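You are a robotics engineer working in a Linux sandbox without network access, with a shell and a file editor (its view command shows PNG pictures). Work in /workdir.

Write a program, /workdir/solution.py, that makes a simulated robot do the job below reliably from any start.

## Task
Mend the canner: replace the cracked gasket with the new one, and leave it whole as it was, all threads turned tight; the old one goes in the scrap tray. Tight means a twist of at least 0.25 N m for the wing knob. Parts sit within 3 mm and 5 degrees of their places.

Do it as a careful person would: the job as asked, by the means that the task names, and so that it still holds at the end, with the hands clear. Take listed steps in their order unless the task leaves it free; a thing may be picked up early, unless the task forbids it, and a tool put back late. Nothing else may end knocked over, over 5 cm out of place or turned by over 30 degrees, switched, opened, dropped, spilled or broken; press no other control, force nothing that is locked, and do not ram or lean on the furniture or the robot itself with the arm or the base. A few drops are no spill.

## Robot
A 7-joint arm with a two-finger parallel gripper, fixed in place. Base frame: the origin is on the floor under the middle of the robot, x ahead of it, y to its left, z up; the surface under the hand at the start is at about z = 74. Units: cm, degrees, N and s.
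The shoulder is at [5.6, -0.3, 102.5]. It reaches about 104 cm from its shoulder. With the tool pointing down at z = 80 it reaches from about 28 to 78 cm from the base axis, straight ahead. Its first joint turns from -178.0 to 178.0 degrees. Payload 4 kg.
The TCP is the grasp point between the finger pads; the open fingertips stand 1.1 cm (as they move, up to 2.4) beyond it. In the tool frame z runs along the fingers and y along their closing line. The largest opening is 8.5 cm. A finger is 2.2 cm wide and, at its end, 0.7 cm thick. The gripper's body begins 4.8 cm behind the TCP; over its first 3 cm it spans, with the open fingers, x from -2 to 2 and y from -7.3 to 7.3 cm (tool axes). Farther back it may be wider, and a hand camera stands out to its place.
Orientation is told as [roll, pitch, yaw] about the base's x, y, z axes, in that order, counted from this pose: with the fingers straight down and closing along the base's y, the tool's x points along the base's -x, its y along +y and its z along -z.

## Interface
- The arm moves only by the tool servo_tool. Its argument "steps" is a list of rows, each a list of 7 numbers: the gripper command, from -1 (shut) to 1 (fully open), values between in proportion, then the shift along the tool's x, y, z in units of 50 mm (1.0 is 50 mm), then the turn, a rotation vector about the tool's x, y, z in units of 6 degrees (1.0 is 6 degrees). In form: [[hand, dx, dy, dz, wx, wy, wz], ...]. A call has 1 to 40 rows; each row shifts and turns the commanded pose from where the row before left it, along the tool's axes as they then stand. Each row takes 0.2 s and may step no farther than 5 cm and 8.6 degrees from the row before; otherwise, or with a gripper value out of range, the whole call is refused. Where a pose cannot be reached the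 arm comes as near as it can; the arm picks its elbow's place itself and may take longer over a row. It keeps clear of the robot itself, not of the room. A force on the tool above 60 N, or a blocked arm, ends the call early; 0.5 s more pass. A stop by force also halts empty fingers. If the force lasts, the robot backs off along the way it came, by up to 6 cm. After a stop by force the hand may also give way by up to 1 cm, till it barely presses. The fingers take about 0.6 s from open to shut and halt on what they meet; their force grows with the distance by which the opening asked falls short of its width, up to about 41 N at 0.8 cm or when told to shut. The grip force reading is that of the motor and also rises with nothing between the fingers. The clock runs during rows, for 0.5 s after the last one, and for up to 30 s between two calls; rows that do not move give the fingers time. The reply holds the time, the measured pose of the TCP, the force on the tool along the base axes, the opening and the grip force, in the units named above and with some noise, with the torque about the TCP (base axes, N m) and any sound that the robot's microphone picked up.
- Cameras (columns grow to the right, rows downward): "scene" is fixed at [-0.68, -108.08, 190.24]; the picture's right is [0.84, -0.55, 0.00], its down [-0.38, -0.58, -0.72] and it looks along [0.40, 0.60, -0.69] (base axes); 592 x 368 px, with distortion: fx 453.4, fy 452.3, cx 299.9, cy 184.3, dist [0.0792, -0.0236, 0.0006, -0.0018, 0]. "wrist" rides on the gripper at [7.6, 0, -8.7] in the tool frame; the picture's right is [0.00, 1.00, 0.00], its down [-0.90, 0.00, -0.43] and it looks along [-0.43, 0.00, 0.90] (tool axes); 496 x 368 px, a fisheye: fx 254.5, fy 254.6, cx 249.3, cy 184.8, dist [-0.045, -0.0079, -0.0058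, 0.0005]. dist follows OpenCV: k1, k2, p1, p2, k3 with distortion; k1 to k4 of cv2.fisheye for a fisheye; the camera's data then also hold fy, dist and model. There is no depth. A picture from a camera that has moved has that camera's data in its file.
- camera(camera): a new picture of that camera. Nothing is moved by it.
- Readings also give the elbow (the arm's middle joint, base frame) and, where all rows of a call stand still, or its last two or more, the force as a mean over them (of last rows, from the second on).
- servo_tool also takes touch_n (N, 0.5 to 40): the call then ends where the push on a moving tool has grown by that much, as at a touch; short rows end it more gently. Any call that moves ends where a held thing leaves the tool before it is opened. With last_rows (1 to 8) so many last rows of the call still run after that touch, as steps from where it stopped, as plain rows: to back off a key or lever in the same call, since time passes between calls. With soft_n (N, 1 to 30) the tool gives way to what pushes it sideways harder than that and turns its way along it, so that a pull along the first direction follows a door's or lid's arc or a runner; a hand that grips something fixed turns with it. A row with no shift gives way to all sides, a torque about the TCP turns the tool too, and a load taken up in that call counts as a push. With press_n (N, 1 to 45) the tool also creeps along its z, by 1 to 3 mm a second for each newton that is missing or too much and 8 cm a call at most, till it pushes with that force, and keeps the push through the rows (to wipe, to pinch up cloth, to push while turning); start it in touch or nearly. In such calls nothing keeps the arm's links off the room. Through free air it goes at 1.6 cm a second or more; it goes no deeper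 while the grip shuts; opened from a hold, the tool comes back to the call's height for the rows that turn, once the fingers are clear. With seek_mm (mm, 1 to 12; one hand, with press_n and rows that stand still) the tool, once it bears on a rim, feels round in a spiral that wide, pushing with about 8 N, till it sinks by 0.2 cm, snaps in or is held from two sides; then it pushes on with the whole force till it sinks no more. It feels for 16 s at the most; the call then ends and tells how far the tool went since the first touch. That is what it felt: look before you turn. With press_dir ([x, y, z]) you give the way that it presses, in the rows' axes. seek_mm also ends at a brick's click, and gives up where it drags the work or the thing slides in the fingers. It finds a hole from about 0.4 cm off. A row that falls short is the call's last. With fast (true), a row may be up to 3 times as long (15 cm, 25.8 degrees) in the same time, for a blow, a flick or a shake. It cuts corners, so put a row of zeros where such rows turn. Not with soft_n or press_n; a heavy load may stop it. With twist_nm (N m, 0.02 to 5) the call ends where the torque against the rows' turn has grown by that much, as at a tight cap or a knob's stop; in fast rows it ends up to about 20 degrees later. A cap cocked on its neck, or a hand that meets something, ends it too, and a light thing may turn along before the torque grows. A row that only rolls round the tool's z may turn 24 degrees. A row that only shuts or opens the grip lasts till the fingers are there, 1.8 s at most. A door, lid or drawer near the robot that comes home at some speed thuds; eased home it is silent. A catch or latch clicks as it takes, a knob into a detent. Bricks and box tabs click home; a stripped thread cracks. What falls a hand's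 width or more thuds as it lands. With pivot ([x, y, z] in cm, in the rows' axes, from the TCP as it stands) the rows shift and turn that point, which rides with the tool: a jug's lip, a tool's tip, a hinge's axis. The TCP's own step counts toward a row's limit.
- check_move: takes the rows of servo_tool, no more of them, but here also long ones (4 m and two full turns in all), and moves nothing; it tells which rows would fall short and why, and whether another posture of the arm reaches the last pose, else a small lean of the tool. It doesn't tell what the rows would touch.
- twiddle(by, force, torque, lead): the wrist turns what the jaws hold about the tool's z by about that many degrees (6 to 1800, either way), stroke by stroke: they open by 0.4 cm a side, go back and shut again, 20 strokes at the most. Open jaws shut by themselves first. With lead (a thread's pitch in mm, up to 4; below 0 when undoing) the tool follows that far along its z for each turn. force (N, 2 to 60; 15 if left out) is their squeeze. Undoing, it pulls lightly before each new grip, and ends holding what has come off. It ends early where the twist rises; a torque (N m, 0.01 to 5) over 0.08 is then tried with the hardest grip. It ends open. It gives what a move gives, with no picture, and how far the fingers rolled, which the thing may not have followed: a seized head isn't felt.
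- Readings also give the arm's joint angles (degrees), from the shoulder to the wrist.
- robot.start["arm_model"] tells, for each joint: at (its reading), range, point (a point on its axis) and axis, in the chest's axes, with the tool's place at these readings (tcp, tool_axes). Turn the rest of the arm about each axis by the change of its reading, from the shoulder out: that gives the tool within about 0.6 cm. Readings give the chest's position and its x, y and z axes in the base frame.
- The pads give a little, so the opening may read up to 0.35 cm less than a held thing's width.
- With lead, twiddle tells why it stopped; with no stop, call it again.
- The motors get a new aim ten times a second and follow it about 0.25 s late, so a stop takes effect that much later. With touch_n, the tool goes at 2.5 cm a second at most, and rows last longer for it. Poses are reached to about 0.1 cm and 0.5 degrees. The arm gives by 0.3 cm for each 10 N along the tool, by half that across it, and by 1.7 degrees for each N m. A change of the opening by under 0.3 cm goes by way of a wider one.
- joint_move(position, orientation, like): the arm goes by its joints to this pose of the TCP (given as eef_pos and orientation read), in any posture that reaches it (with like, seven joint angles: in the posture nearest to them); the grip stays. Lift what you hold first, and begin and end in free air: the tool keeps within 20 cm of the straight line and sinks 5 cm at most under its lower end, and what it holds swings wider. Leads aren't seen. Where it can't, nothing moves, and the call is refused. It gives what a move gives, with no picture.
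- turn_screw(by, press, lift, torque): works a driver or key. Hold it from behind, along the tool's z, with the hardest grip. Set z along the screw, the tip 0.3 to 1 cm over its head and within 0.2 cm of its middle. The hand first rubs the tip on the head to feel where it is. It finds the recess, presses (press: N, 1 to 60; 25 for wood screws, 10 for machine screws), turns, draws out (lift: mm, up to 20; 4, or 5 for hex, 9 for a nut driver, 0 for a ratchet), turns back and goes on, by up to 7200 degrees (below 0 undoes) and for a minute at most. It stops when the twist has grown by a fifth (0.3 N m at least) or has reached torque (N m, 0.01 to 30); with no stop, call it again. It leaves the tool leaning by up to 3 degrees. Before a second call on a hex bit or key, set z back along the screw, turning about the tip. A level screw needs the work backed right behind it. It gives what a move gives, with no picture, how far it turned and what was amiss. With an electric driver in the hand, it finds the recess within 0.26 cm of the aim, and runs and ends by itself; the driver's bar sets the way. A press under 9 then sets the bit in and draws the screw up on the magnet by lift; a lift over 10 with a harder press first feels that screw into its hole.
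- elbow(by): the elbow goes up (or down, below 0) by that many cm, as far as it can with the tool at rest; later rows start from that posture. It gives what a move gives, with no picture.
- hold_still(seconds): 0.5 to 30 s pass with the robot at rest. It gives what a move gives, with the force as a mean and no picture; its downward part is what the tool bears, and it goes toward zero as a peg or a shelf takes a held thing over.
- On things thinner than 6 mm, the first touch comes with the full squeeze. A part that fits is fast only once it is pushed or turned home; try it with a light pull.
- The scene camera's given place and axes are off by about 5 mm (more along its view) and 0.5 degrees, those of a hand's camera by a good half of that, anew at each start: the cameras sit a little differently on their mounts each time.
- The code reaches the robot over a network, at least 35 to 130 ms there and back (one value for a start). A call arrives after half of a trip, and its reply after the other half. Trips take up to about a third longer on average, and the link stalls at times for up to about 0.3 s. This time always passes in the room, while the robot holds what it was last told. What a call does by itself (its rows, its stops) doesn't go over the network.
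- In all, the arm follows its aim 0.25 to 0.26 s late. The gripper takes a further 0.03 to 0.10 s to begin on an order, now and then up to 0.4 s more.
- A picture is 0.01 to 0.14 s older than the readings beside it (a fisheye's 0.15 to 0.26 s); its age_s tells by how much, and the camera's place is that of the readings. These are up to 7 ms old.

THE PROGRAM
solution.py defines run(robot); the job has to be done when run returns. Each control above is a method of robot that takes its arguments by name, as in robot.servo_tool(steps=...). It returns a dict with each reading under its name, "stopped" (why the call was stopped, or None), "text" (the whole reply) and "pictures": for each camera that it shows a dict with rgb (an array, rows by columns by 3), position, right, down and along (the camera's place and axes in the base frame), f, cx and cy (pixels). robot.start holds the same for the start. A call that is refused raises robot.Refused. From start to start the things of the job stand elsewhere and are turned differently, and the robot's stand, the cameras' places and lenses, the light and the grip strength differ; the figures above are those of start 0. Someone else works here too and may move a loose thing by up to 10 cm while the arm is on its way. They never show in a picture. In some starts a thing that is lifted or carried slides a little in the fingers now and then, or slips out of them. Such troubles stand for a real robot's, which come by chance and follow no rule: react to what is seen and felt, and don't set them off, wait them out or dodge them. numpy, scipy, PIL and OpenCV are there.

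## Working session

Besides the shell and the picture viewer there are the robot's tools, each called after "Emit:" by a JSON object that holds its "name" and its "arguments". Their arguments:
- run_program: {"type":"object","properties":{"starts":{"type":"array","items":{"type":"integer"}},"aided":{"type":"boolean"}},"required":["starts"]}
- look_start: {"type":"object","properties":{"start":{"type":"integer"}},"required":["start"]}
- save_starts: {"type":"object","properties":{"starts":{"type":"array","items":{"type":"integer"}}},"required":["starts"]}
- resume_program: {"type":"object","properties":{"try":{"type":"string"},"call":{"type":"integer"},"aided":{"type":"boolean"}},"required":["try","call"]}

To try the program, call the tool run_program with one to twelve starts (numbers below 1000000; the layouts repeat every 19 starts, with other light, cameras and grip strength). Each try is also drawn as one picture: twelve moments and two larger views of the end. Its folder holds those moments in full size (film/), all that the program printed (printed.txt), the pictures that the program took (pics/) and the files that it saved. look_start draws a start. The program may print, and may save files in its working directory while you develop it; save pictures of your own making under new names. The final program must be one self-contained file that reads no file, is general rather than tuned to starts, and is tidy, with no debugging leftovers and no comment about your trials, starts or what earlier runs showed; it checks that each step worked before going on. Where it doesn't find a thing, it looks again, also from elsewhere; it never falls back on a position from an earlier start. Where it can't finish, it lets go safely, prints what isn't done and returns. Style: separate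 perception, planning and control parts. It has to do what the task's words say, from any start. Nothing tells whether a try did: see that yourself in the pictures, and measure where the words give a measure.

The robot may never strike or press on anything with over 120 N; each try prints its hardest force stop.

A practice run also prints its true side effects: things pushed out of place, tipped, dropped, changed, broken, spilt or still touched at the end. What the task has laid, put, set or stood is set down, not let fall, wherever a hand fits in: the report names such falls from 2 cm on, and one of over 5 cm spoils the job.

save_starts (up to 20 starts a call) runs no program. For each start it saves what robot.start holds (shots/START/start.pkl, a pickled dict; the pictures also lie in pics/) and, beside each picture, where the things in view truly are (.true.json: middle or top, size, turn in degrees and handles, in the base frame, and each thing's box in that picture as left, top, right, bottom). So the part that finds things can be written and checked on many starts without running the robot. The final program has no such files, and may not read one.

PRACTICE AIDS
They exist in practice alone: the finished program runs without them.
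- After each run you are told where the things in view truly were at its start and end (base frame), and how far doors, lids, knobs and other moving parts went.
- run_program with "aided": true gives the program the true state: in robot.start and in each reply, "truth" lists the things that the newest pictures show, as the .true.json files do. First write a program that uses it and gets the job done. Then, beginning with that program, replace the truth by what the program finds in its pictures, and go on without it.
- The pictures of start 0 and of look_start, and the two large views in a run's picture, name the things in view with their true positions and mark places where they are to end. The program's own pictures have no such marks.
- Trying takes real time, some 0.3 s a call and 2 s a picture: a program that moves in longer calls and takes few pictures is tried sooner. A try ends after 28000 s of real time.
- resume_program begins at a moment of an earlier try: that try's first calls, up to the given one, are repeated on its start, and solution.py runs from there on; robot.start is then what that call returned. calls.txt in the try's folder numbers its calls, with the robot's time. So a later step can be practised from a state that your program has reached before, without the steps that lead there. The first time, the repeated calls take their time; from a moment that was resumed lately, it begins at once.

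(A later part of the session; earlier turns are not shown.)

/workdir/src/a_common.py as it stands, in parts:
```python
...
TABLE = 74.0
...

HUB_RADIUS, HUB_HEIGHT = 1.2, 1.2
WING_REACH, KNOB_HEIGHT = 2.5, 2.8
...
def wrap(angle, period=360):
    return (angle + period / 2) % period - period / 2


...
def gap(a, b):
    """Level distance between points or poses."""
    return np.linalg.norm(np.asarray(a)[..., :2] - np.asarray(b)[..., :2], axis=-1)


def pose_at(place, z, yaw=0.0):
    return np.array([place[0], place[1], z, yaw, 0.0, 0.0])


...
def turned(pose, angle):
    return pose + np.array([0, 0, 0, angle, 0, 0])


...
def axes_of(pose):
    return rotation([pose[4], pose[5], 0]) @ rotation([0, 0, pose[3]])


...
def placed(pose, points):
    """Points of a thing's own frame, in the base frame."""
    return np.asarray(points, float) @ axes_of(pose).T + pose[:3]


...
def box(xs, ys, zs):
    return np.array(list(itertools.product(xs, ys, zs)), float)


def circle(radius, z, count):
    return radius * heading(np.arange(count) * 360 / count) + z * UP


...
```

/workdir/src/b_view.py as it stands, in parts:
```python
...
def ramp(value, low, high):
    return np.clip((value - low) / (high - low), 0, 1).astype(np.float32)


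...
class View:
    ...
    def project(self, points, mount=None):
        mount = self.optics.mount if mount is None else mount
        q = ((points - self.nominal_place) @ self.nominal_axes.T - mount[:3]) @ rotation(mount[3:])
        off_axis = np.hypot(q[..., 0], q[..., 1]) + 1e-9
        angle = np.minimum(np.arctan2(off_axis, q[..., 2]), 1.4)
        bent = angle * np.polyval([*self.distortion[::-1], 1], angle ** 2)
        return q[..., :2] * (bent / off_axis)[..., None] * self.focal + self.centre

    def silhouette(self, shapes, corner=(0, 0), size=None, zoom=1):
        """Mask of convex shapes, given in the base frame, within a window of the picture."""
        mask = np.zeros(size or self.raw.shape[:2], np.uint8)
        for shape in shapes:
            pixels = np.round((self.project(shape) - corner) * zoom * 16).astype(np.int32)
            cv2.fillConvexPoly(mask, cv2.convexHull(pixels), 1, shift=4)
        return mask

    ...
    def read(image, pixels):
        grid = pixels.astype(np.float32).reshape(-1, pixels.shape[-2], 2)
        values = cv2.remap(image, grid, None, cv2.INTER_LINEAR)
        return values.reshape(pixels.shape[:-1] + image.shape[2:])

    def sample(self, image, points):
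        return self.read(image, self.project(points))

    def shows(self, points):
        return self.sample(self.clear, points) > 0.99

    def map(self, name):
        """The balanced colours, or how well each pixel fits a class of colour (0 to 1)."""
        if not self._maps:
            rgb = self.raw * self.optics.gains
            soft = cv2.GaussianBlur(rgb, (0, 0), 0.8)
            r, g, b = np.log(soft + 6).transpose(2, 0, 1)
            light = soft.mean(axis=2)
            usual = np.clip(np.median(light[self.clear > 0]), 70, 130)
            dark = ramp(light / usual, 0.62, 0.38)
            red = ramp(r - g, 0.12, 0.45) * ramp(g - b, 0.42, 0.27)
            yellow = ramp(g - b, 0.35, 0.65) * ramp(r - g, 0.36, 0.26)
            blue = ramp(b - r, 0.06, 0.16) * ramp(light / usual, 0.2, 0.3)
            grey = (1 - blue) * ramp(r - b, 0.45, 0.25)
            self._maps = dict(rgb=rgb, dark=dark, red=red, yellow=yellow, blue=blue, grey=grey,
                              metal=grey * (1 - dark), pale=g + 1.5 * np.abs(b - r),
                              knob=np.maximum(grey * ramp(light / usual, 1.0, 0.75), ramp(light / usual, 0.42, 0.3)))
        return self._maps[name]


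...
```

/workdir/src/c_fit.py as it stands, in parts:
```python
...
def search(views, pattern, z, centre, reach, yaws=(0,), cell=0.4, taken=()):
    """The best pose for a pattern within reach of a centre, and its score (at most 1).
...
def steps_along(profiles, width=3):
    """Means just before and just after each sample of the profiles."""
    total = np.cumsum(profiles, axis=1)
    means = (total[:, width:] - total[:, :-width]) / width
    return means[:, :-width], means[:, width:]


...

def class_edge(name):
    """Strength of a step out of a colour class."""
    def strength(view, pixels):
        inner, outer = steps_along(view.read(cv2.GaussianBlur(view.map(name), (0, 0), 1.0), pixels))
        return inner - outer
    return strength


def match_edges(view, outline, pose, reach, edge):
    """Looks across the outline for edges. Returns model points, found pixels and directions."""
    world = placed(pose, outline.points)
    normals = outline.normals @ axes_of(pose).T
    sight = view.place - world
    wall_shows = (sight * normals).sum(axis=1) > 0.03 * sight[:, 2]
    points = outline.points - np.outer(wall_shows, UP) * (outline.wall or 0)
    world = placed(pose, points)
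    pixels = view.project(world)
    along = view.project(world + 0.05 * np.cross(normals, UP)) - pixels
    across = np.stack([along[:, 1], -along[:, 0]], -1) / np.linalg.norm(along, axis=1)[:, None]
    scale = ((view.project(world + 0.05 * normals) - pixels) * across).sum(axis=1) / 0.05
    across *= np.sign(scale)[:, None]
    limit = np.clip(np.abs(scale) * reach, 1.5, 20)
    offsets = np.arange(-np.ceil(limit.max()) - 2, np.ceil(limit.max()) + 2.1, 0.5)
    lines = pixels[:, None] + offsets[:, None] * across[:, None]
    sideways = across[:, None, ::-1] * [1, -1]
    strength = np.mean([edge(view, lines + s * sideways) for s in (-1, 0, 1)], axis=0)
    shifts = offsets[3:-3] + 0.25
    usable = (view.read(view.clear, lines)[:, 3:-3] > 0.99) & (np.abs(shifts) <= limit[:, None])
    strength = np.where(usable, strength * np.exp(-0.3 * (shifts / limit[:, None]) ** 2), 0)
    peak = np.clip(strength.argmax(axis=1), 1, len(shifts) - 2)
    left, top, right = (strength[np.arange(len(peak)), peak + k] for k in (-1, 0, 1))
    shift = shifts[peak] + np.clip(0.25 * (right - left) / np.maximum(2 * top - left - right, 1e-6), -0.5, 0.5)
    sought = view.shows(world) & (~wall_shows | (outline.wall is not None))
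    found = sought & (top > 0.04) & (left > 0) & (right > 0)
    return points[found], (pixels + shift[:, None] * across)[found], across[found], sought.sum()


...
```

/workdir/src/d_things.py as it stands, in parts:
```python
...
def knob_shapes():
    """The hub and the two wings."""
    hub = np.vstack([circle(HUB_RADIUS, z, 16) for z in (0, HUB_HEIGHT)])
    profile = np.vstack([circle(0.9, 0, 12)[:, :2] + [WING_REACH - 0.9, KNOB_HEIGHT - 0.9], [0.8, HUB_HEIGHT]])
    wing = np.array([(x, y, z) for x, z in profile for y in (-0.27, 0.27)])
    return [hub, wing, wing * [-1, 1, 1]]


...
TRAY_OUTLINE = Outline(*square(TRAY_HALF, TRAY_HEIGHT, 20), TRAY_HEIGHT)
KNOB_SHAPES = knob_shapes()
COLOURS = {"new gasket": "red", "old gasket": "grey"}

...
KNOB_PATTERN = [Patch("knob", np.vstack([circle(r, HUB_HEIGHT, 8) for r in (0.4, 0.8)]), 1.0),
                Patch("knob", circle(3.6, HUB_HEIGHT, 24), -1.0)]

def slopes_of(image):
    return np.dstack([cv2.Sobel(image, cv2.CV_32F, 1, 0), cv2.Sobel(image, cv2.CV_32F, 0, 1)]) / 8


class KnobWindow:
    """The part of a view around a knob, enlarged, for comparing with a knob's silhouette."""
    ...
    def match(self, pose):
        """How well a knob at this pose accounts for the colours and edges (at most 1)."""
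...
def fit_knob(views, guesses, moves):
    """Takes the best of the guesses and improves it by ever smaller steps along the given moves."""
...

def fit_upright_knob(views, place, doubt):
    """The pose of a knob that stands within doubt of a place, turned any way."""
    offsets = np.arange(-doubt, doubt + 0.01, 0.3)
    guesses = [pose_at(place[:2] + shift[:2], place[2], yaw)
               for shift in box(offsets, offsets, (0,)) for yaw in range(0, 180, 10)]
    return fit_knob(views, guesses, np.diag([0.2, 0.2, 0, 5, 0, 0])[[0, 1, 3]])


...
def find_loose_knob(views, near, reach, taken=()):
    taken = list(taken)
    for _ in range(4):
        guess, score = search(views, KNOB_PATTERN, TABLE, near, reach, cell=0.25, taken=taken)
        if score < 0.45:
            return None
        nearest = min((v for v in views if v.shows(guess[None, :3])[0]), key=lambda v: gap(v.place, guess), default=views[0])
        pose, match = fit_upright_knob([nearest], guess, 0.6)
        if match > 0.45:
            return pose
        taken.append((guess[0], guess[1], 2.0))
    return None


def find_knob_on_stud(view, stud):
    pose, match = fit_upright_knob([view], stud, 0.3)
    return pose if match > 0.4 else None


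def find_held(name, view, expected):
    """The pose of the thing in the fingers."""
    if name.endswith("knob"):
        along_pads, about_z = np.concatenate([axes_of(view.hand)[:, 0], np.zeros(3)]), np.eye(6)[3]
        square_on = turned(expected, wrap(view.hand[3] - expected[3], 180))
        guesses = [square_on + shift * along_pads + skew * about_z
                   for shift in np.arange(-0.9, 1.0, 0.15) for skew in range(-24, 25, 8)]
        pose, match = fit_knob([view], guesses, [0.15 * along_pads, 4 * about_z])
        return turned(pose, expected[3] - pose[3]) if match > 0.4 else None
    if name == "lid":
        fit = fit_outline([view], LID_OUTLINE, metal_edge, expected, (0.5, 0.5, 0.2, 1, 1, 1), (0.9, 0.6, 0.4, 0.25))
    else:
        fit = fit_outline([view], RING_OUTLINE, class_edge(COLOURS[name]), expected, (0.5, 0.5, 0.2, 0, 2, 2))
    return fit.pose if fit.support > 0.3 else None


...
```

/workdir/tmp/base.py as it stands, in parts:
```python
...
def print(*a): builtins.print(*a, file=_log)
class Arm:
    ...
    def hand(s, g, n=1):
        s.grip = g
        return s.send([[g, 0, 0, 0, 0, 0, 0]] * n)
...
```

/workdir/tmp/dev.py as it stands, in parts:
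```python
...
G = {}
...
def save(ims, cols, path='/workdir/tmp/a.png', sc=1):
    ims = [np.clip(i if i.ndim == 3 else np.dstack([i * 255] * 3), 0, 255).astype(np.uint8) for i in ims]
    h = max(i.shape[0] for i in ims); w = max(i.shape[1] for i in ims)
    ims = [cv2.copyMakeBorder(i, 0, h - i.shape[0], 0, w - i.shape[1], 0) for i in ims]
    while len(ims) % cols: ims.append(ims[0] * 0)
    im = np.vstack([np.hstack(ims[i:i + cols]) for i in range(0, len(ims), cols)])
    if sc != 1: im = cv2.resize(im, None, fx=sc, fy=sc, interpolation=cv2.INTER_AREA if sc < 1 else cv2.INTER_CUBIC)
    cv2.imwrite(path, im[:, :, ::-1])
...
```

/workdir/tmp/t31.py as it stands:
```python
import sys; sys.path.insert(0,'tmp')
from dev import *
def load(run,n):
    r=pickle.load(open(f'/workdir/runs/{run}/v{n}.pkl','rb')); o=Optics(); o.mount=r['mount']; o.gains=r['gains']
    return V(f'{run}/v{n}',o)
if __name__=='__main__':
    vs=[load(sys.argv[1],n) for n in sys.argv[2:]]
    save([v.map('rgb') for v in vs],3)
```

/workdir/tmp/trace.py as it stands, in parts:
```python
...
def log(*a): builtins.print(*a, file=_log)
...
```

```bash
cd /workdir && python3 - <<'EOF'
import re
p='src/c_fit.py'; s=open(p).read()
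old=s[s.index('def class_edge(name):'):s.index('def match_edges')]
new='''def class_edge(name):
    """Strength of a step in colour that leads out of a colour class."""
    def strength(view, pixels):
        inner, outer = steps_along(view.read(view.map("rgb"), pixels))
        step = np.linalg.norm(outer - inner, axis=-1) / (np.maximum(inner, outer).mean(axis=-1) + 40)
        before, after = steps_along(view.read(cv2.GaussianBlur(view.map(name), (0, 0), 2.0), pixels))
        return step * ramp(before - after, 0, 0.08)
    return strength


'''
open(p,'w').write(s.replace(old,new))
EOF
cat > tmp/t36.py <<'EOF'
from t31 import *
import re
# all saved views that show a loose knob: fit around the truth, and the present finder
for run in sorted(glob.glob('runs/019*')):
    r=run.split('/')[1]; seen=set()
    for l in open(run+'/log.txt'):
        m=re.search(r'fit_knob \[v(\d+)\] -> \[\[([^]]*)\] ([-\d.]+)',l)
        if not m: continue
        p=np.array(m[2].split(','),float)
        if p[2]!=74: continue
        v=load(r,m[1]); ks=[np.array([*t['centre'][:2],74,t['yaw'],0,0]) for t in v.truth if t['name']=='wing knob' and t['foot_top_z'][0]==74]
        if not ks: continue
        k=min(ks,key=lambda k:gap(k,p))
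        if gap(k,p)>2: continue
        q,mm=fit_upright_knob([v],k,0.3)
        g,sc=search([v],KNOB_PATTERN,TABLE,k,1.5,cell=0.25)
        print(r,m[1],'dist %.0f'%np.linalg.norm(v.place-k[:3]),'was',(p-k)[:2],round(wrap(p[3]-k[3],180)),m[3],'| near truth',(q-k)[:2],round(wrap(q[3]-k[3],180)),round(mm,2),'| search',(g-k)[:2],round(sc,2))
EOF
python3 tmp/t36.py
```

```text
019_start0 23 dist 37 was [0.07 0.15] 0 0.65 | near truth [0.05 0.1 ] -1 0.65 | search [0. 0.] 0.97
019_start1 23 dist 37 was [-0.33 -0.5 ] -12 0.51 | near truth [-0.05 -0.1 ] 0 0.49 | search [-0.5 -0.5] 1.0
019_start1 28 dist 37 was [ 0.04 -0.01] 0 0.59 | near truth [0.1 0. ] 1 0.59 | search [ 0.  -0.5] 1.0
019_start1 33 dist 37 was [-0.02 -0.01] 2 0.61 | near truth [-0.03 -0.02] 2 0.6 | search [0.   0.25] 0.99
019_start1 35 dist 62 was [-0.08 -0.08] 1 0.61 | near truth [-0.1 -0.1] 2 0.61 | search [-0.25 -0.5 ] 1.0
019_start1 34 dist 59 was [ 0.69 -0.09] -15 0.42 | near truth [ 0.12 -0.15] 1 0.43 | search [0.75 0.25] 0.88
019_start1 34 dist 59 was [ 0.69 -0.09] -15 0.42 | near truth [ 0.12 -0.15] 1 0.43 | search [0.75 0.25] 0.88
019_start1 34 dist 59 was [ 0.65 -0.1 ] -13 0.42 | near truth [ 0.12 -0.15] 1 0.43 | search [0.75 0.25] 0.88
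019_start1 34 dist 61 was [ 0.06 -0.06] -1 0.51 | near truth [ 0.05 -0.05] -1 0.51 | search [0.5 0. ] 0.87
019_start1 41 dist 59 was [0.17 0.01] -2 0.55 | near truth [0.15 0.02] 0 0.55 | search [ 0.   -0.25] 1.0
019_start1 65 dist 37 was [-0.15 -0.08] 1 0.56 | near truth [-0.12 -0.08] 0 0.56 | search [-0.5  -0.75] 1.0
019_start1 66 dist 18 was [ 0.38 -0.23] -10 0.51 | near truth [ 0.35 -0.25] -10 0.51 | search [ 0.  -0.5] 0.96
019_start1 70 dist 37 was [ 0.02 -0.04] 1 0.60 | near truth [ 0.05 -0.05] 0 0.6 | search [0.25 0.25] 1.0
019_start1 71 dist 18 was [-0.03  0.06] 0 0.77 | near truth [0.05 0.1 ] 2 0.77 | search [-0.25 -0.75] 0.96
019_start1 75 dist 37 was [ 0.01 -0.01] 3 0.64 | near truth [ 0.   -0.05] 1 0.65 | search [0.25 0.  ] 1.0
019_start1 76 dist 18 was [-0.17 -0.01] 1 0.77 | near truth [-0.2  0. ] 0 0.77 | search [ 0.5  -0.25] 0.93
019_start2 23 dist 37 was [ 0.05 -0.19] 0 0.67 | near truth [ 0.05 -0.15] 0 0.67 | search [-0.25  0.  ] 1.0
019_start2 28 dist 37 was [ 0.13 -0.16] 0 0.67 | near truth [ 0.15 -0.13] 0 0.67 | search [ 0.   -0.25] 1.0
019_start2 33 dist 37 was [ 0.02 -0.08] 0 0.68 | near truth [-0.02 -0.08] 0 0.68 | search [0. 0.] 1.0
019_start2 35 dist 87 was [-0.08  0.26] -3 0.38 | near truth [-0.3  0.3] -13 0.37 | search [ 0.   -0.25] 0.72
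019_start2 35 dist 87 was [-0.08  0.26] -3 0.38 | near truth [-0.3  0.3] -13 0.37 | search [ 0.   -0.25] 0.72
019_start2 37 dist 62 was [0.11 0.07] 2 0.60 | near truth [0.1  0.05] 1 0.6 | search [ 0.5  -0.25] 0.86
019_start2 35 dist 58 was [ 0.02 -0.08] 1 0.59 | near truth [ 0.05 -0.1 ] 1 0.58 | search [0. 0.] 0.99
019_start2 38 dist 61 was [ 0.   -0.01] 2 0.60 | near truth [ 0.   -0.03] 1 0.6 | search [0. 0.] 1.0
019_start2 69 dist 37 was [ 0.05 -0.14] 1 0.66 | near truth [ 0.05 -0.12] 1 0.66 | search [0. 0.] 1.0
019_start2 70 dist 18 was [ 0.05 -0.14] 0 0.80 | near truth [ 0.02 -0.15] -1 0.8 | search [-0.25  0.75] 0.94
019_start2 74 dist 38 was [ 0.11 -0.08] 1 0.69 | near truth [ 0.1  -0.08] 1 0.7 | search [ 0.   -0.25] 1.0
019_start2 75 dist 18 was [ 0.11 -0.11] 0 0.80 | near truth [ 0.1 -0.1] 0 0.8 | search [-0.25  0.75] 0.95
019_start2 79 dist 37 was [ 0.07 -0.13] 0 0.63 | near truth [ 0.05 -0.1 ] 1 0.63 | search [0. 0.] 1.0
019_start2 80 dist 19 was [ 0.57 -0.23] 3 0.53 | near truth [-0.05 -0.1 ] 1 0.58 | search [ 1.  -0.5] 0.62
019_start4 23 dist 36 was [-0.02 -0.14] 1 0.67 | near truth [-0.02 -0.12] 1 0.67 | search [ 0.   -0.25] 1.0
019_start4 28 dist 37 was [ 0.07 -0.21] 0 0.60 | near truth [ 0.05 -0.23] 0 0.6 | search [ 0.25 -0.25] 1.0
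019_start4 33 dist 36 was [ 0.02 -0.14] 0 0.68 | near truth [-0.02 -0.15] 0 0.69 | search [-0.25 -0.25] 1.0
019_start4 37 dist 58 was [ 0.   -0.09] 3 0.61 | near truth [ 0.02 -0.1 ] 2 0.6 | search [ 0.   -0.25] 1.0
019_start4 36 dist 60 was [-0.08 -0.16] 2 0.60 | near truth [-0.07 -0.18] 3 0.6 | search [ 0.25 -0.25] 1.0
019_start4 35 dist 58 was [-0.08 -0.07] 0 0.60 | near truth [-0.1  -0.05] 0 0.6 | search [-0.25  0.  ] 1.0
019_start4 61 dist 36 was [-0.05 -0.14] 1 0.66 | near truth [-0.05 -0.15] 0 0.66 | search [-0.25  0.  ] 1.0
019_start4 62 dist 18 was [0.45 0.46] -8 0.52 | near truth [ 0.   -0.05] 1 0.7 | search [0.5  0.75] 0.98
019_start4 66 dist 36 was [ 0.02 -0.18] 1 0.60 | near truth [ 0.03 -0.2 ] 0 0.59 | search [ 0.   -0.25] 1.0
019_start4 67 dist 18 was [-0.03 -0.08] 0 0.70 | near truth [-0.02 -0.08] 0 0.69 | search [0.25 0.5 ] 0.98
019_start4 71 dist 37 was [-0.03 -0.12] 0 0.67 | near truth [-0.03 -0.15] 0 0.67 | search [-0.25 -0.25] 1.0
019_start4 72 dist 18 was [ 0.47 -0.27] 1 0.54 | near truth [ 0.57 -0.3 ] 2 0.53 | search [ 1.25 -0.75] 0.59
```

```bash
cd /workdir && cat > tmp/t37.py <<'EOF'
from t31 import *
ims=[]
for r,n in (('019_start1',66),('019_start2',80),('019_start4',72),('019_start4',62),('019_start1',23),('019_start1',71)):
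    v=load(r,n); ks=[np.array([*t['centre'][:2],74,t['yaw'],0,0]) for t in v.truth if t['name']=='wing knob' and t['foot_top_z'][0]==74]
    k=min(ks,key=lambda k:gap(k,v.hand)); w=KnobWindow(v,k)
    warp = w.zoom * np.column_stack([np.eye(2), -w.corner])
    im=cv2.warpAffine(v.map('rgb'),warp,(240,240))*1.8
    mask=v.silhouette([placed(k, s) for s in KNOB_SHAPES], w.corner, (240, 240), w.zoom)
    im2=im.copy(); im2[cv2.morphologyEx(mask,cv2.MORPH_GRADIENT,np.ones((2,2)))>0]=(255,0,0)
    im2[cv2.morphologyEx((w.clear>.5).astype(np.uint8),cv2.MORPH_GRADIENT,np.ones((2,2)))>0]=(0,255,0)
    ims.append([im,im2,w.colour,np.linalg.norm(w.slopes,axis=2)]); print(r,n,w.match(k))
save([i[j] for j in range(4) for i in ims],6)
EOF
python3 tmp/t37.py
```

```text
019_start1 66 0.43858683
019_start2 80 0.51050854
019_start4 72 0.43308342
019_start4 62 0.6927831
019_start1 23 0.46277416
019_start1 71 0.73256385
```

View /workdir/tmp/a.png

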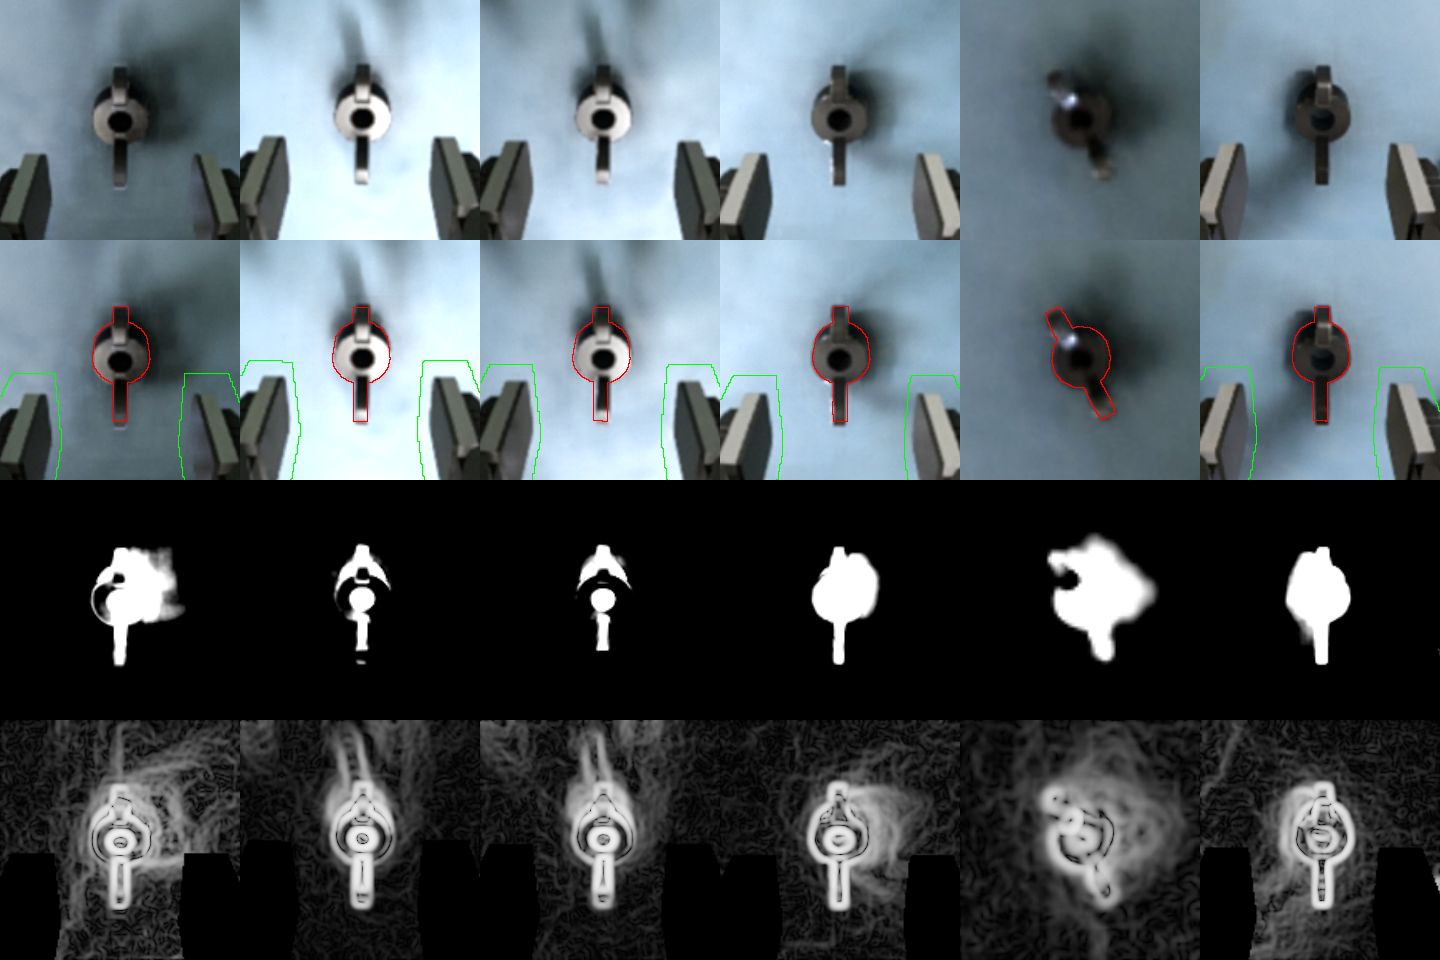

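```bash
cd /workdir && cat > tmp/t38.py <<'EOF'
from t31 import *
import re
cases=[]
for f in sorted(glob.glob('runs/0[12]*/v*.pkl')):
    r,n=f.split('/')[1],f.split('/')[2][1:-4]
    try: d=pickle.load(open(f,'rb'))
    except Exception: continue
    if 'mount' not in d or not np.any(d['mount']) or not d.get('truth'): continue
    v=load(r,n)
    for t in v.truth:
        if t['name']!='wing knob' or t['tilt']>3: continue
        k=np.array([*t['centre'][:2],t['foot_top_z'][0],t['yaw'],0,0]); dist=np.linalg.norm(v.place-k[:3])
        held=gap(k,v.hand)<1.2 and v.opening<2.7 and abs(v.hand[2]-k[2]-2.75)<0.8
        kind='held' if held else 'stud' if abs(k[2]-89.6)<0.1 else 'table' if k[2]==74 else None
        if kind is None or (kind=='stud' and dist>21): continue
        if kind=='stud' and gap(k,v.hand)>2: continue
        if not held and not v.shows(placed(k,box((-3,3),(-3,3),(1,)))).all(): continue
        if kind=='table':
            if dist<25 and gap(k,v.hand)>2: continue
            if 25<dist<45 and gap(k,v.hand)>12: continue
            if dist>45 and (v.hand[2]<115 or dist>70): continue
            pot=[t for t in v.truth if t['name'] in('canner pot','canner lid')]
            hid=False
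            for p in pot:
                c=np.array(p['centre']); b=np.vstack([circle(15,z,16)+[c[0],c[1],0] for z in p['foot_top_z']])
                hid|=dist>45 and v.sample(v.silhouette([b]),k[None,:3])[0]>0
            if hid: continue
            kind+='N' if dist<25 else 'M' if dist<45 else 'F'
        cases.append((kind,r,n,k))
pickle.dump(cases,open('tmp/knobcases.pkl','wb'))
import collections; print(collections.Counter((c[0]) for c in cases)); print(collections.Counter((c[1]) for c in cases))
EOF
python3 tmp/t38.py
```

```text
Counter({'tableM': 30, 'tableF': 30, 'held': 23, 'stud': 22})
Counter({'019_start2': 28, '019_start1': 25, '017_start4': 23, '019_start4': 23, '019_start0': 6})
```

```bash
cd /workdir && sed -i 's/if not held and not v.shows(placed(k,box((-3,3),(-3,3),(1,)))).all(): continue/if not held and not v.shows(placed(k,box((-1,1),(-1,1),(1,)))).all(): continue/' tmp/t38.py && python3 tmp/t38.py && cat > tmp/t39.py <<'EOF'
from t31 import *
cases=pickle.load(open('tmp/knobcases.pkl','rb'))
ims=[]
for kind in ('held','stud'):
  cs=[c for c in cases if c[0]==kind]
  for kind,r,n,k in [cs[i] for i in np.linspace(0,len(cs)-1,12).astype(int)]:
    v=load(r,n); w=KnobWindow(v,k)
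    warp = w.zoom * np.column_stack([np.eye(2), -w.corner])
    im=cv2.warpAffine(v.map('rgb'),warp,(240,240),flags=cv2.INTER_CUBIC)*1.5
    for q in (v.project(placed(k,np.vstack([circle(0.48,1.2,12),circle(1.2,1.2,16)])))-w.corner)*w.zoom: im[int(q[1]+.5),int(q[0]+.5)]=(255,0,0)
    im[cv2.morphologyEx((w.clear>.5).astype(np.uint8),cv2.MORPH_GRADIENT,np.ones((2,2)))>0]=(0,255,0)
    ims.append(im)
save(ims,6)
EOF
python3 tmp/t39.py
```

```text
Counter({'tableF': 37, 'tableM': 30, 'stud': 23, 'held': 23, 'tableN': 9})
Counter({'019_start1': 31, '019_start2': 31, '019_start4': 27, '017_start4': 25, '019_start0': 8})
```

View /workdir/tmp/a.png

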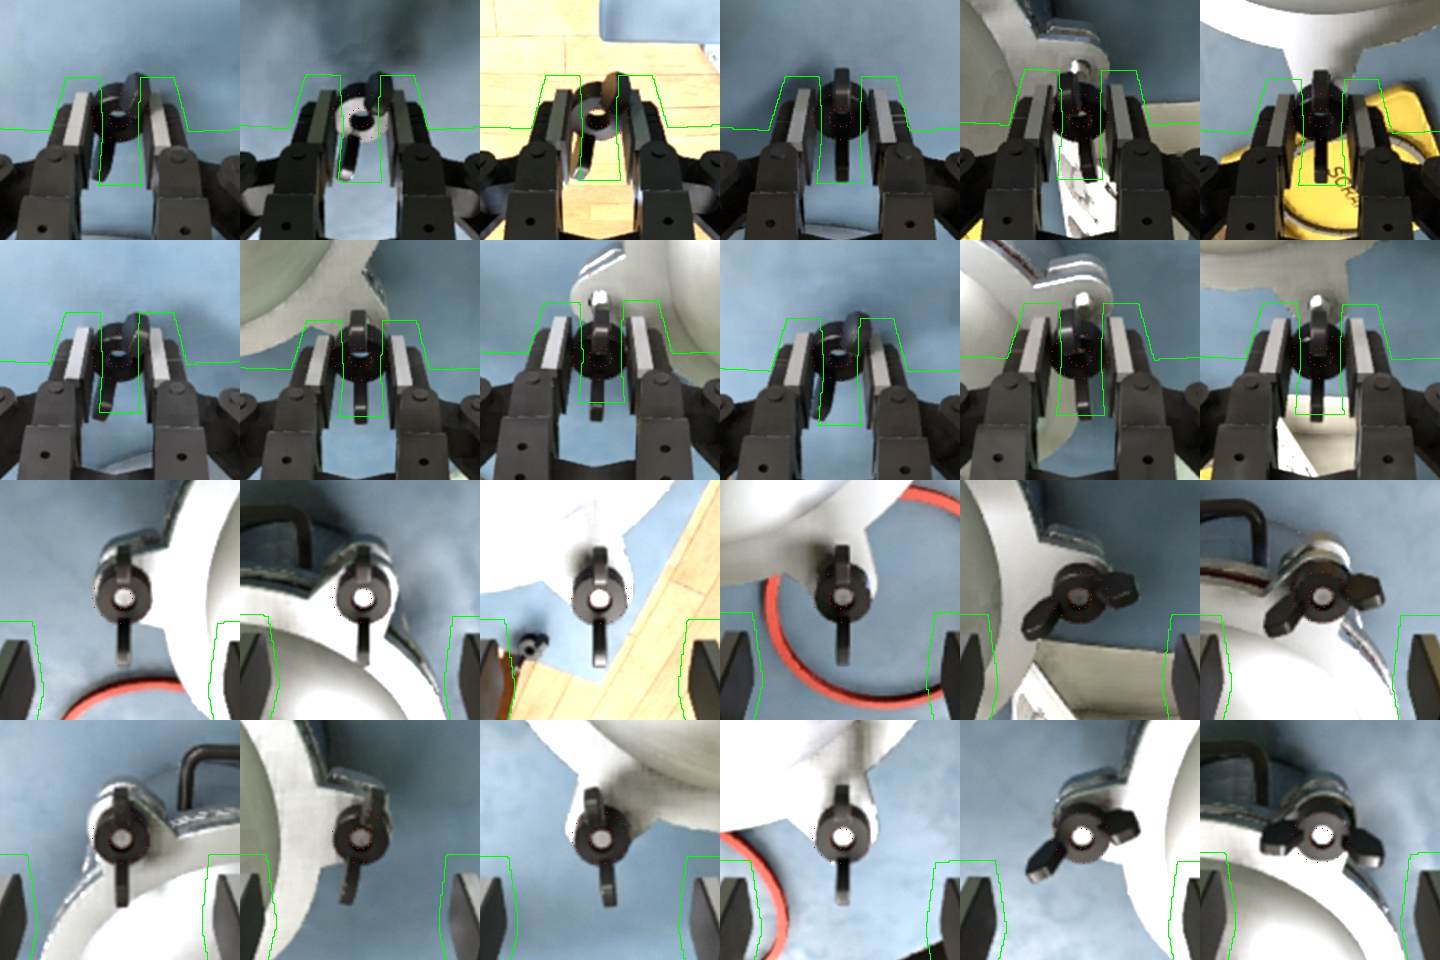

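```bash
cd /workdir && cat > tmp/t40.py <<'EOF'
from t31 import *
import dev
cases=pickle.load(open('tmp/knobcases.pkl','rb'))
Old=KnobWindow
def grain(slopes):
    x,y=slopes[...,0],slopes[...,1]
    return np.stack([x*x-y*y,2*x*y,x*x+y*y],-1)
BORE=circle(0.48,HUB_HEIGHT,16); TOP=circle(HUB_RADIUS,HUB_HEIGHT,20)
def make(wc,wp,wt,wb,eps=0.03,N=160):
  class New(Old):
    def __init__(self, view, pose):
        Old.__init__(self,view,pose)
        warp = self.zoom * np.column_stack([np.eye(2), -self.corner])
        im=np.log(cv2.GaussianBlur(cv2.warpAffine(view.map('rgb'), warp, (240, 240), borderMode=cv2.BORDER_REPLICATE),(0,0),1.2)+10)
        ch=[im[...,1],2.0*(im[...,2]-im[...,0])]
        g=sum(grain(slopes_of(c)) for c in ch)
        self.grain=g[...,:2]*(self.clear/(g[...,2]+eps**2))[...,None]
    def along(self,mask):
        b=slopes_of(cv2.GaussianBlur(mask.astype(np.float32),(0,0),1.0)); g=grain(b); L=np.sqrt(g[...,2])
        return ((g[...,:2]*self.grain).sum(-1)/(L+1e-6)).sum()/max((L*self.clear).sum(),0.4*L.sum(),1)
    def match(self, pose):
        draw=lambda shapes: self.view.silhouette([placed(pose, s) for s in shapes], self.corner, (240, 240), self.zoom)
        mask=draw(KNOB_SHAPES)
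        halo = cv2.dilate(mask, np.ones((13, 13), np.uint8)) > mask
        inside = mask > 0
        area = max(self.clear[inside].sum(), 0.4 * inside.sum(), 1)
        border = slopes_of(cv2.GaussianBlur(mask.astype(np.float32), (0, 0), 1.0))
        length = np.hypot(border[..., 0], border[..., 1])
        edges = -(border * self.slopes).sum() / max((length * self.clear).sum(), 0.4 * length.sum(), 1)
        s=wc * (self.colour[inside].sum() - self.colour[halo].sum()) / area + wp*edges
        if wt: s+=wt*self.along(mask)
        if wb: s+=wb*self.along(draw([BORE]))
        return s
  return New
def ev(W,label):
    G['KnobWindow']=W; res={}
    rng=np.random.default_rng(0); t0=time.time()
    for kind,r,n,k,v in data:
        if kind=='held':
            ax=axes_of(v.hand)[:,0]; e=k.copy(); e[:3]+=ax*rng.uniform(-.4,.4)
            along_pads, about_z = np.concatenate([ax, np.zeros(3)]), np.eye(6)[3]
            sq = turned(e, wrap(v.hand[3] - e[3], 180))
            p,m=fit_knob([v],[sq + s * along_pads + sk * about_z for s in np.arange(-0.9, 1.0, 0.15) for sk in range(-24, 25, 8)],[0.15 * along_pads, 4 * about_z])
        else:
            e=k.copy(); e[:2]+=rng.uniform(-.15,.15,2)
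            offs=np.arange(-0.6,0.61,0.3)
            gs=[pose_at(e[:2]+s[:2],e[2],k[3]+3+y) for s in box(offs,offs,(0,)) for y in (-20,-10,0,10,20)]
            p,m=fit_knob([v],gs,np.diag([0.2, 0.2, 0, 5, 0, 0])[[0, 1, 3]])
        res.setdefault(kind,[]).append((gap(p,k),abs(wrap(p[3]-k[3],180)),m))
    print(label,'%.0fs'%(time.time()-t0))
    for kind in sorted(res):
        a=np.array(res[kind]); print('   %-7s err mean %.2f max %.2f n>0.3: %d | yaw max %.0f | match min %.2f med %.2f'%(kind,a[:,0].mean(),a[:,0].max(),(a[:,0]>0.3).sum(),a[:,1].max(),a[:,2].min(),np.median(a[:,2])))
data=[(*c,load(c[1],c[2])) for c in cases]
if __name__=='__main__':
    for a in sys.argv[1:]:
        ev(Old if a=='old' else make(*eval(a)),a)
EOF
(python3 tmp/t40.py old "0.2,0,0.6,0.2" > tmp/o1.txt &  python3 tmp/t40.py "0.15,0.25,0.4,0.2" "0.2,0.3,0.5,0" > tmp/o2.txt; wait); cat tmp/o1.txt tmp/o2.txt
```

```text
old 15s
   held    err mean 0.11 max 0.28 n>0.3: 0 | yaw max 6 | match min 0.58 med 0.76
   stud    err mean 0.12 max 0.34 n>0.3: 1 | yaw max 4 | match min 0.60 med 0.76
   tableF  err mean 0.18 max 0.53 n>0.3: 7 | yaw max 3 | match min 0.43 med 0.59
   tableM  err mean 0.14 max 0.32 n>0.3: 1 | yaw max 7 | match min 0.47 med 0.67
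   tableN  err mean 0.21 max 0.55 n>0.3: 2 | yaw max 10 | match min 0.51 med 0.71
0.2,0,0.6,0.2 69s
   held    err mean 0.13 max 0.28 n>0.3: 0 | yaw max 10 | match min 0.50 med 0.65
   stud    err mean 0.11 max 0.16 n>0.3: 0 | yaw max 1 | match min 0.59 med 0.73
   tableF  err mean 0.15 max 0.38 n>0.3: 3 | yaw max 4 | match min 0.42 med 0.55
   tableM  err mean 0.10 max 0.26 n>0.3: 0 | yaw max 2 | match min 0.57 med 0.71
   tableN  err mean 0.11 max 0.19 n>0.3: 0 | yaw max 1 | match min 0.69 med 0.76
0.15,0.25,0.4,0.2 72s
   held    err mean 0.13 max 0.23 n>0.3: 0 | yaw max 8 | match min 0.55 med 0.65
   stud    err mean 0.11 max 0.20 n>0.3: 0 | yaw max 2 | match min 0.58 med 0.73
   tableF  err mean 0.15 max 0.38 n>0.3: 3 | yaw max 4 | match min 0.43 med 0.54
   tableM  err mean 0.10 max 0.21 n>0.3: 0 | yaw max 2 | match min 0.55 med 0.70
   tableN  err mean 0.11 max 0.21 n>0.3: 0 | yaw max 0 | match min 0.65 med 0.74
0.2,0.3,0.5,0 42s
   held    err mean 0.13 max 0.28 n>0.3: 0 | yaw max 9 | match min 0.61 med 0.71
   stud    err mean 0.13 max 0.25 n>0.3: 0 | yaw max 2 | match min 0.54 med 0.75
   tableF  err mean 0.15 max 0.46 n>0.3: 3 | yaw max 4 | match min 0.37 med 0.58
   tableM  err mean 0.11 max 0.25 n>0.3: 0 | yaw max 2 | match min 0.51 med 0.66
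   tableN  err mean 0.11 max 0.17 n>0.3: 0 | yaw max 1 | match min 0.58 med 0.70
```

```bash
cd /workdir && python3 - <<'EOF'
p='src/d_things.py'; s=open(p).read()
old=s[s.index('def slopes_of(image):'):s.index('def fit_upright_knob')]
new='''def grain_of(image):
    """The direction of the edges, as a doubled angle's cosine and sine, each times the squared slope; and that."""
    x, y = cv2.Sobel(image, cv2.CV_32F, 1, 0, scale=1 / 8), cv2.Sobel(image, cv2.CV_32F, 0, 1, scale=1 / 8)
    return np.array([x * x - y * y, 2 * x * y, x * x + y * y])


class KnobWindow:
    """The part of a view around a knob, enlarged, for comparing with a knob's silhouette."""

    SIZE = (240, 240)

    def __init__(self, view, pose):
        middle = placed(pose, [0, 0, KNOB_HEIGHT / 2])
        scale = view.focal[0] / np.linalg.norm(middle - view.place)
        self.view, self.zoom, self.corner = view, 24 / scale, view.project(middle) - 5 * scale
        warp = self.zoom * np.column_stack([np.eye(2), -self.corner])
        self.clear, colour, rgb = (cv2.warpAffine(image, warp, self.SIZE, borderMode=cv2.BORDER_REPLICATE)
                                   for image in (view.clear, view.map("knob"), view.map("rgb")))
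        self.colour = colour * self.clear
        r, g, b = cv2.split(np.log(cv2.GaussianBlur(rgb, (0, 0), 1.2) + 10))
        grain = grain_of(g) + grain_of(2 * (b - r))
        self.grain = grain[:2] * self.clear / (grain[2] + 0.001)

    def _draw(self, pose, shapes):
        """The shapes' mask, cut out with a margin, and the rows and columns that it covers."""
        mask = self.view.silhouette([placed(pose, s) for s in shapes], self.corner, self.SIZE, self.zoom)
        x, y, width, height = cv2.boundingRect(mask)
        part = np.s_[max(y - 7, 0):y + height + 7, max(x - 7, 0):x + width + 7]
        return mask[part], part

    def _edges(self, mask, part):
        """How well the picture's edges run along a mask's border, be it lighter or darker inside."""
        border = grain_of(cv2.GaussianBlur(mask.astype(np.float32), (0, 0), 1.0))
        length = np.sqrt(border[2])
        agreement = (border[:2] * self.grain[:, part[0], part[1]]).sum(axis=0) / (length + 1e-6)
        return agreement.sum() / max((length * self.clear[part]).sum(), 0.4 * length.sum(), 1)

    def match(self, pose):
        """How well a knob at this pose accounts for the colours and edges (at most 1)."""
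        mask, part = self._draw(pose, KNOB_SHAPES)
        inside, halo = mask > 0, cv2.dilate(mask, np.ones((13, 13), np.uint8)) > mask
        area = max(self.clear[part][inside].sum(), 0.4 * inside.sum(), 1)
        colour = (self.colour[part][inside].sum() - self.colour[part][halo].sum()) / area
        return 0.2 * colour + 0.6 * self._edges(mask, part) + 0.2 * self._edges(*self._draw(pose, [KNOB_BORE]))


def fit_knob(view, guesses, moves):
    """Improves the best few guesses by ever smaller steps along the moves. Returns the best pose and its match."""
    match = KnobWindow(view, np.mean(guesses, axis=0)).match

    def improved(pose):
        best = match(pose)
        for scale, move, sign in itertools.product((1, 1, 0.5, 0.5, 0.25, 0.25, 0.12), moves, (1, -1)):
            for _ in range(4):
                trial = pose + sign * scale * move
                score = match(trial)
                if score <= best:
                    break
                pose, best = trial, score
        return pose, best

    return max(map(improved, sorted(guesses, key=match)[-3:]), key=lambda found: found[1])


'''
s=s.replace(old,new)
s=s.replace('''def fit_upright_knob(views, place, doubt):''','''def fit_upright_knob(view, place, doubt):''').replace('return fit_knob(views, guesses, np.diag','return fit_knob(view, guesses, np.diag')
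s=s.replace('fit_upright_knob([nearest], guess, 0.6)','fit_upright_knob(nearest, guess, 1.2)').replace('fit_upright_knob([view], stud, 0.3)','fit_upright_knob(view, stud, 0.3)').replace('fit_knob([view], guesses','fit_knob(view, guesses')
s=s.replace('KNOB_SHAPES = knob_shapes()\n','KNOB_SHAPES, KNOB_BORE = knob_shapes(), circle(BORE_RADIUS, HUB_HEIGHT, 16)\n')
open(p,'w').write(s)
p='src/a_common.py'; s=open(p).read()
s=s.replace('HUB_RADIUS, HUB_HEIGHT = 1.2, 1.2','HUB_RADIUS, HUB_HEIGHT, BORE_RADIUS = 1.2, 1.2, 0.48'); open(p,'w').write(s)
p='src/b_view.py'; s=open(p).read()
s=s.replace('''                              metal=grey * (1 - dark), pale=g + 1.5 * np.abs(b - r),
                              knob=np.maximum(grey * ramp(light / usual, 1.0, 0.75), ramp(light / usual, 0.42, 0.3)))''','''                              metal=grey * (1 - dark), knob=knob)''').replace('''            self._maps = dict(rgb''','''            knob = np.maximum(grey * ramp(light / usual, 1.0, 0.75), ramp(light / usual, 0.42, 0.3))
            self._maps = dict(rgb''')
open(p,'w').write(s)
EOF
grep -n '"pale"' src/*.py; cat > tmp/t41.py <<'EOF'
from t31 import *
cases=pickle.load(open('tmp/knobcases.pkl','rb'))
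res={}; rng=np.random.default_rng(0)
part=int(sys.argv[1])
for kind,r,n,k in cases:
    if (kind in('held','stud','tableN'))!=part: continue
    v=load(r,n); t0=time.time(); e=k.copy()
    if kind=='held':
        e[:3]+=axes_of(v.hand)[:,0]*rng.uniform(-.4,.4); p=find_held('a knob',v,e)
        if p is not None: p[3]=k[3]
    elif kind=='stud': e[:2]+=rng.uniform(-.2,.2,2); p=find_knob_on_stud(v,e)
    else: e[:2]+=rng.uniform(-.3,.3,2); p=find_loose_knob([v],e,2)
    if p is None: print('none',kind,r,n); continue
    res.setdefault(kind,[]).append((gap(p,k),abs(wrap(p[3]-k[3],180)),KnobWindow(v,p).match(p),time.time()-t0))
    if gap(p,k)>0.3: print(kind,r,n,(p-k)[:2],res[kind][-1][2])
for kind in sorted(res):
    a=np.array(res[kind]); print('   %-7s err mean %.2f max %.2f n>0.3: %d | yaw max %.0f | match min %.2f med %.2f | %.1fs'%(kind,a[:,0].mean(),a[:,0].max(),(a[:,0]>0.3).sum(),a[:,1].max(),a[:,2].min(),np.median(a[:,2]),a[:,3].mean()))
EOF
(python3 tmp/t41.py 0 > tmp/o1.txt &  python3 tmp/t41.py 1 > tmp/o2.txt; wait); cat tmp/o1.txt tmp/o2.txt
```

```text
none tableF 017_start4 31
tableF 017_start4 33 [-0.16 -0.33] 0.45256537
none tableF 017_start4 59
tableF 019_start0 30 [0.26 0.3 ] 0.57947814
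tableF 019_start0 41 [0.26 0.23] 0.55423903
none tableF 019_start1 34
   tableF  err mean 0.15 max 0.40 n>0.3: 3 | yaw max 3 | match min 0.45 med 0.54 | 0.6s
   tableM  err mean 0.09 max 0.23 n>0.3: 0 | yaw max 1 | match min 0.56 med 0.70 | 0.6s
   held    err mean 0.13 max 0.29 n>0.3: 0 | yaw max 0 | match min 0.46 med 0.62 | 0.1s
   stud    err mean 0.11 max 0.17 n>0.3: 0 | yaw max 2 | match min 0.58 med 0.72 | 0.1s
   tableN  err mean 0.13 max 0.19 n>0.3: 0 | yaw max 1 | match min 0.68 med 0.76 | 0.6s
```

```bash
cd /workdir && cat > tmp/t42.py <<'EOF'
from t31 import *
part=int(sys.argv[1]); out=[]
for r,ns in ((('019_start0',(28,29,30,31,33,34)),('019_start1',(1,2,3,4,23,33,52,34,36))),(('019_start2',(1,2,3,4,23,52,35,37)),('019_start4',(1,2,3,4,28,48,35,37))))[part]:
  for n in ns:
    v=load(r,n)
    taken=[(*t['centre'][:2],4) for t in v.truth if t['name']=='wing knob']+[(*t['centre'][:2],16) for t in v.truth if t['name'] in('canner pot','canner lid')]
    near,reach=((55,0),75) if v.hand[2]>115 else (v.hand,14)
    s=''
    for _ in range(4):
        g,sc=search([v],KNOB_PATTERN,TABLE,near,reach,cell=0.25,taken=taken)
        if sc<0.45: break
        p,m=fit_upright_knob(v,g,1.2); taken.append((g[0],g[1],2)); s+=f' ({p[0]:.0f},{p[1]:.0f}) {sc:.2f}/{m:.2f}'
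    print(r,n,'far' if v.hand[2]>115 else 'near',s)
EOF
(python3 tmp/t42.py 0 > tmp/o1.txt &  python3 tmp/t42.py 1 > tmp/o2.txt; wait); cat tmp/o1.txt tmp/o2.txt
```

```text
019_start0 28 near  (14,46) 0.68/0.29 (14,46) 0.63/0.30 (18,45) 0.57/0.31 (21,41) 0.51/0.29
019_start0 29 near  (12,39) 0.58/0.29 (17,32) 0.54/0.27 (13,39) 0.53/0.28 (9,34) 0.51/0.24
019_start0 30 far  (97,-37) 0.83/0.16 (96,-35) 0.77/0.15 (67,57) 0.75/0.29 (36,10) 0.75/0.53
019_start0 31 far  (67,68) 0.88/0.24 (96,-56) 0.86/0.17 (96,-33) 0.81/0.14 (96,-38) 0.81/0.17
019_start0 33 far  (75,-54) 0.86/0.25 (46,49) 0.83/0.22 (56,54) 0.80/0.19 (41,51) 0.78/0.40
019_start0 34 near  (14,39) 0.63/0.29 (20,35) 0.59/0.26 (16,38) 0.55/0.29 (20,32) 0.54/0.26
019_start1 1 far  (97,-25) 0.88/0.20 (35,46) 0.82/0.35 (95,-24) 0.79/0.19 (95,20) 0.78/0.13
019_start1 2 far  (36,46) 0.86/0.36 (95,20) 0.83/0.18 (95,24) 0.78/0.15 (95,38) 0.78/0.13
019_start1 3 far  (38,47) 0.82/0.39 (95,22) 0.81/0.16 (95,1) 0.81/0.18 (44,69) 0.79/0.35
019_start1 4 far  (35,71) 0.95/0.30 (58,71) 0.79/0.36 (95,2) 0.78/0.16 (95,23) 0.77/0.16
019_start1 23 near 
019_start1 33 near  (21,-19) 0.74/0.29 (21,-19) 0.66/0.29 (20,-13) 0.49/0.23 (21,-17) 0.48/0.24
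019_start1 52 near  (37,-45) 0.50/0.23 (34,-47) 0.49/0.22 (33,-48) 0.47/0.21
019_start1 34 far  (70,-53) 0.91/0.28 (74,-9) 0.88/0.26 (97,-26) 0.87/0.18 (35,46) 0.85/0.32
019_start1 36 far  (72,-21) 0.88/0.20 (74,-36) 0.85/0.22 (70,-61) 0.82/0.24 (96,-32) 0.82/0.15
019_start2 1 far  (85,-68) 0.88/0.28 (70,-46) 0.87/0.25 (74,-26) 0.80/0.23 (69,-47) 0.78/0.25
019_start2 2 far  (69,44) 0.86/0.44 (88,40) 0.83/0.17 (95,-15) 0.81/0.18 (95,9) 0.80/0.17
019_start2 3 far  (69,37) 0.88/0.50 (95,-1) 0.83/0.17 (95,-1) 0.82/0.17 (95,11) 0.81/0.17
019_start2 4 far  (95,17) 0.84/0.18 (95,21) 0.81/0.17 (95,39) 0.79/0.15 (95,25) 0.78/0.16
019_start2 23 near  (21,41) 0.72/0.20
019_start2 52 near  (33,-35) 0.48/0.22 (27,-44) 0.47/0.30
019_start2 35 far  (65,41) 0.95/0.29 (48,61) 0.86/0.24 (54,58) 0.84/0.21 (96,-28) 0.83/0.16
019_start2 37 far  (96,-28) 0.81/0.13 (96,-34) 0.80/0.15 (96,34) 0.78/0.16 (96,-34) 0.78/0.14
019_start4 1 far  (87,-69) 0.95/0.31 (71,-45) 0.94/0.31 (62,28) 0.88/0.17 (77,-26) 0.83/0.21
019_start4 2 far  (71,-50) 0.81/0.23 (96,-27) 0.79/0.16 (64,28) 0.76/0.48 (96,-17) 0.75/0.16
019_start4 3 far  (71,-54) 0.83/0.21 (67,-72) 0.81/0.19 (96,-11) 0.80/0.16 (96,-43) 0.80/0.15
019_start4 4 far  (95,41) 0.82/0.16 (96,-17) 0.78/0.13 (96,-7) 0.78/0.15 (95,41) 0.77/0.16
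019_start4 28 near  (18,19) 0.67/0.36 (18,19) 0.61/0.36 (18,14) 0.54/0.32 (21,14) 0.53/0.31
019_start4 48 near  (36,-31) 0.49/0.22
019_start4 35 far  (71,-50) 0.82/0.23 (96,6) 0.80/0.15 (96,1) 0.80/0.16 (97,-29) 0.80/0.21
019_start4 37 far  (68,-30) 0.89/0.21 (96,-26) 0.78/0.11 (38,66) 0.77/0.41 (96,-28) 0.77/0.13
```

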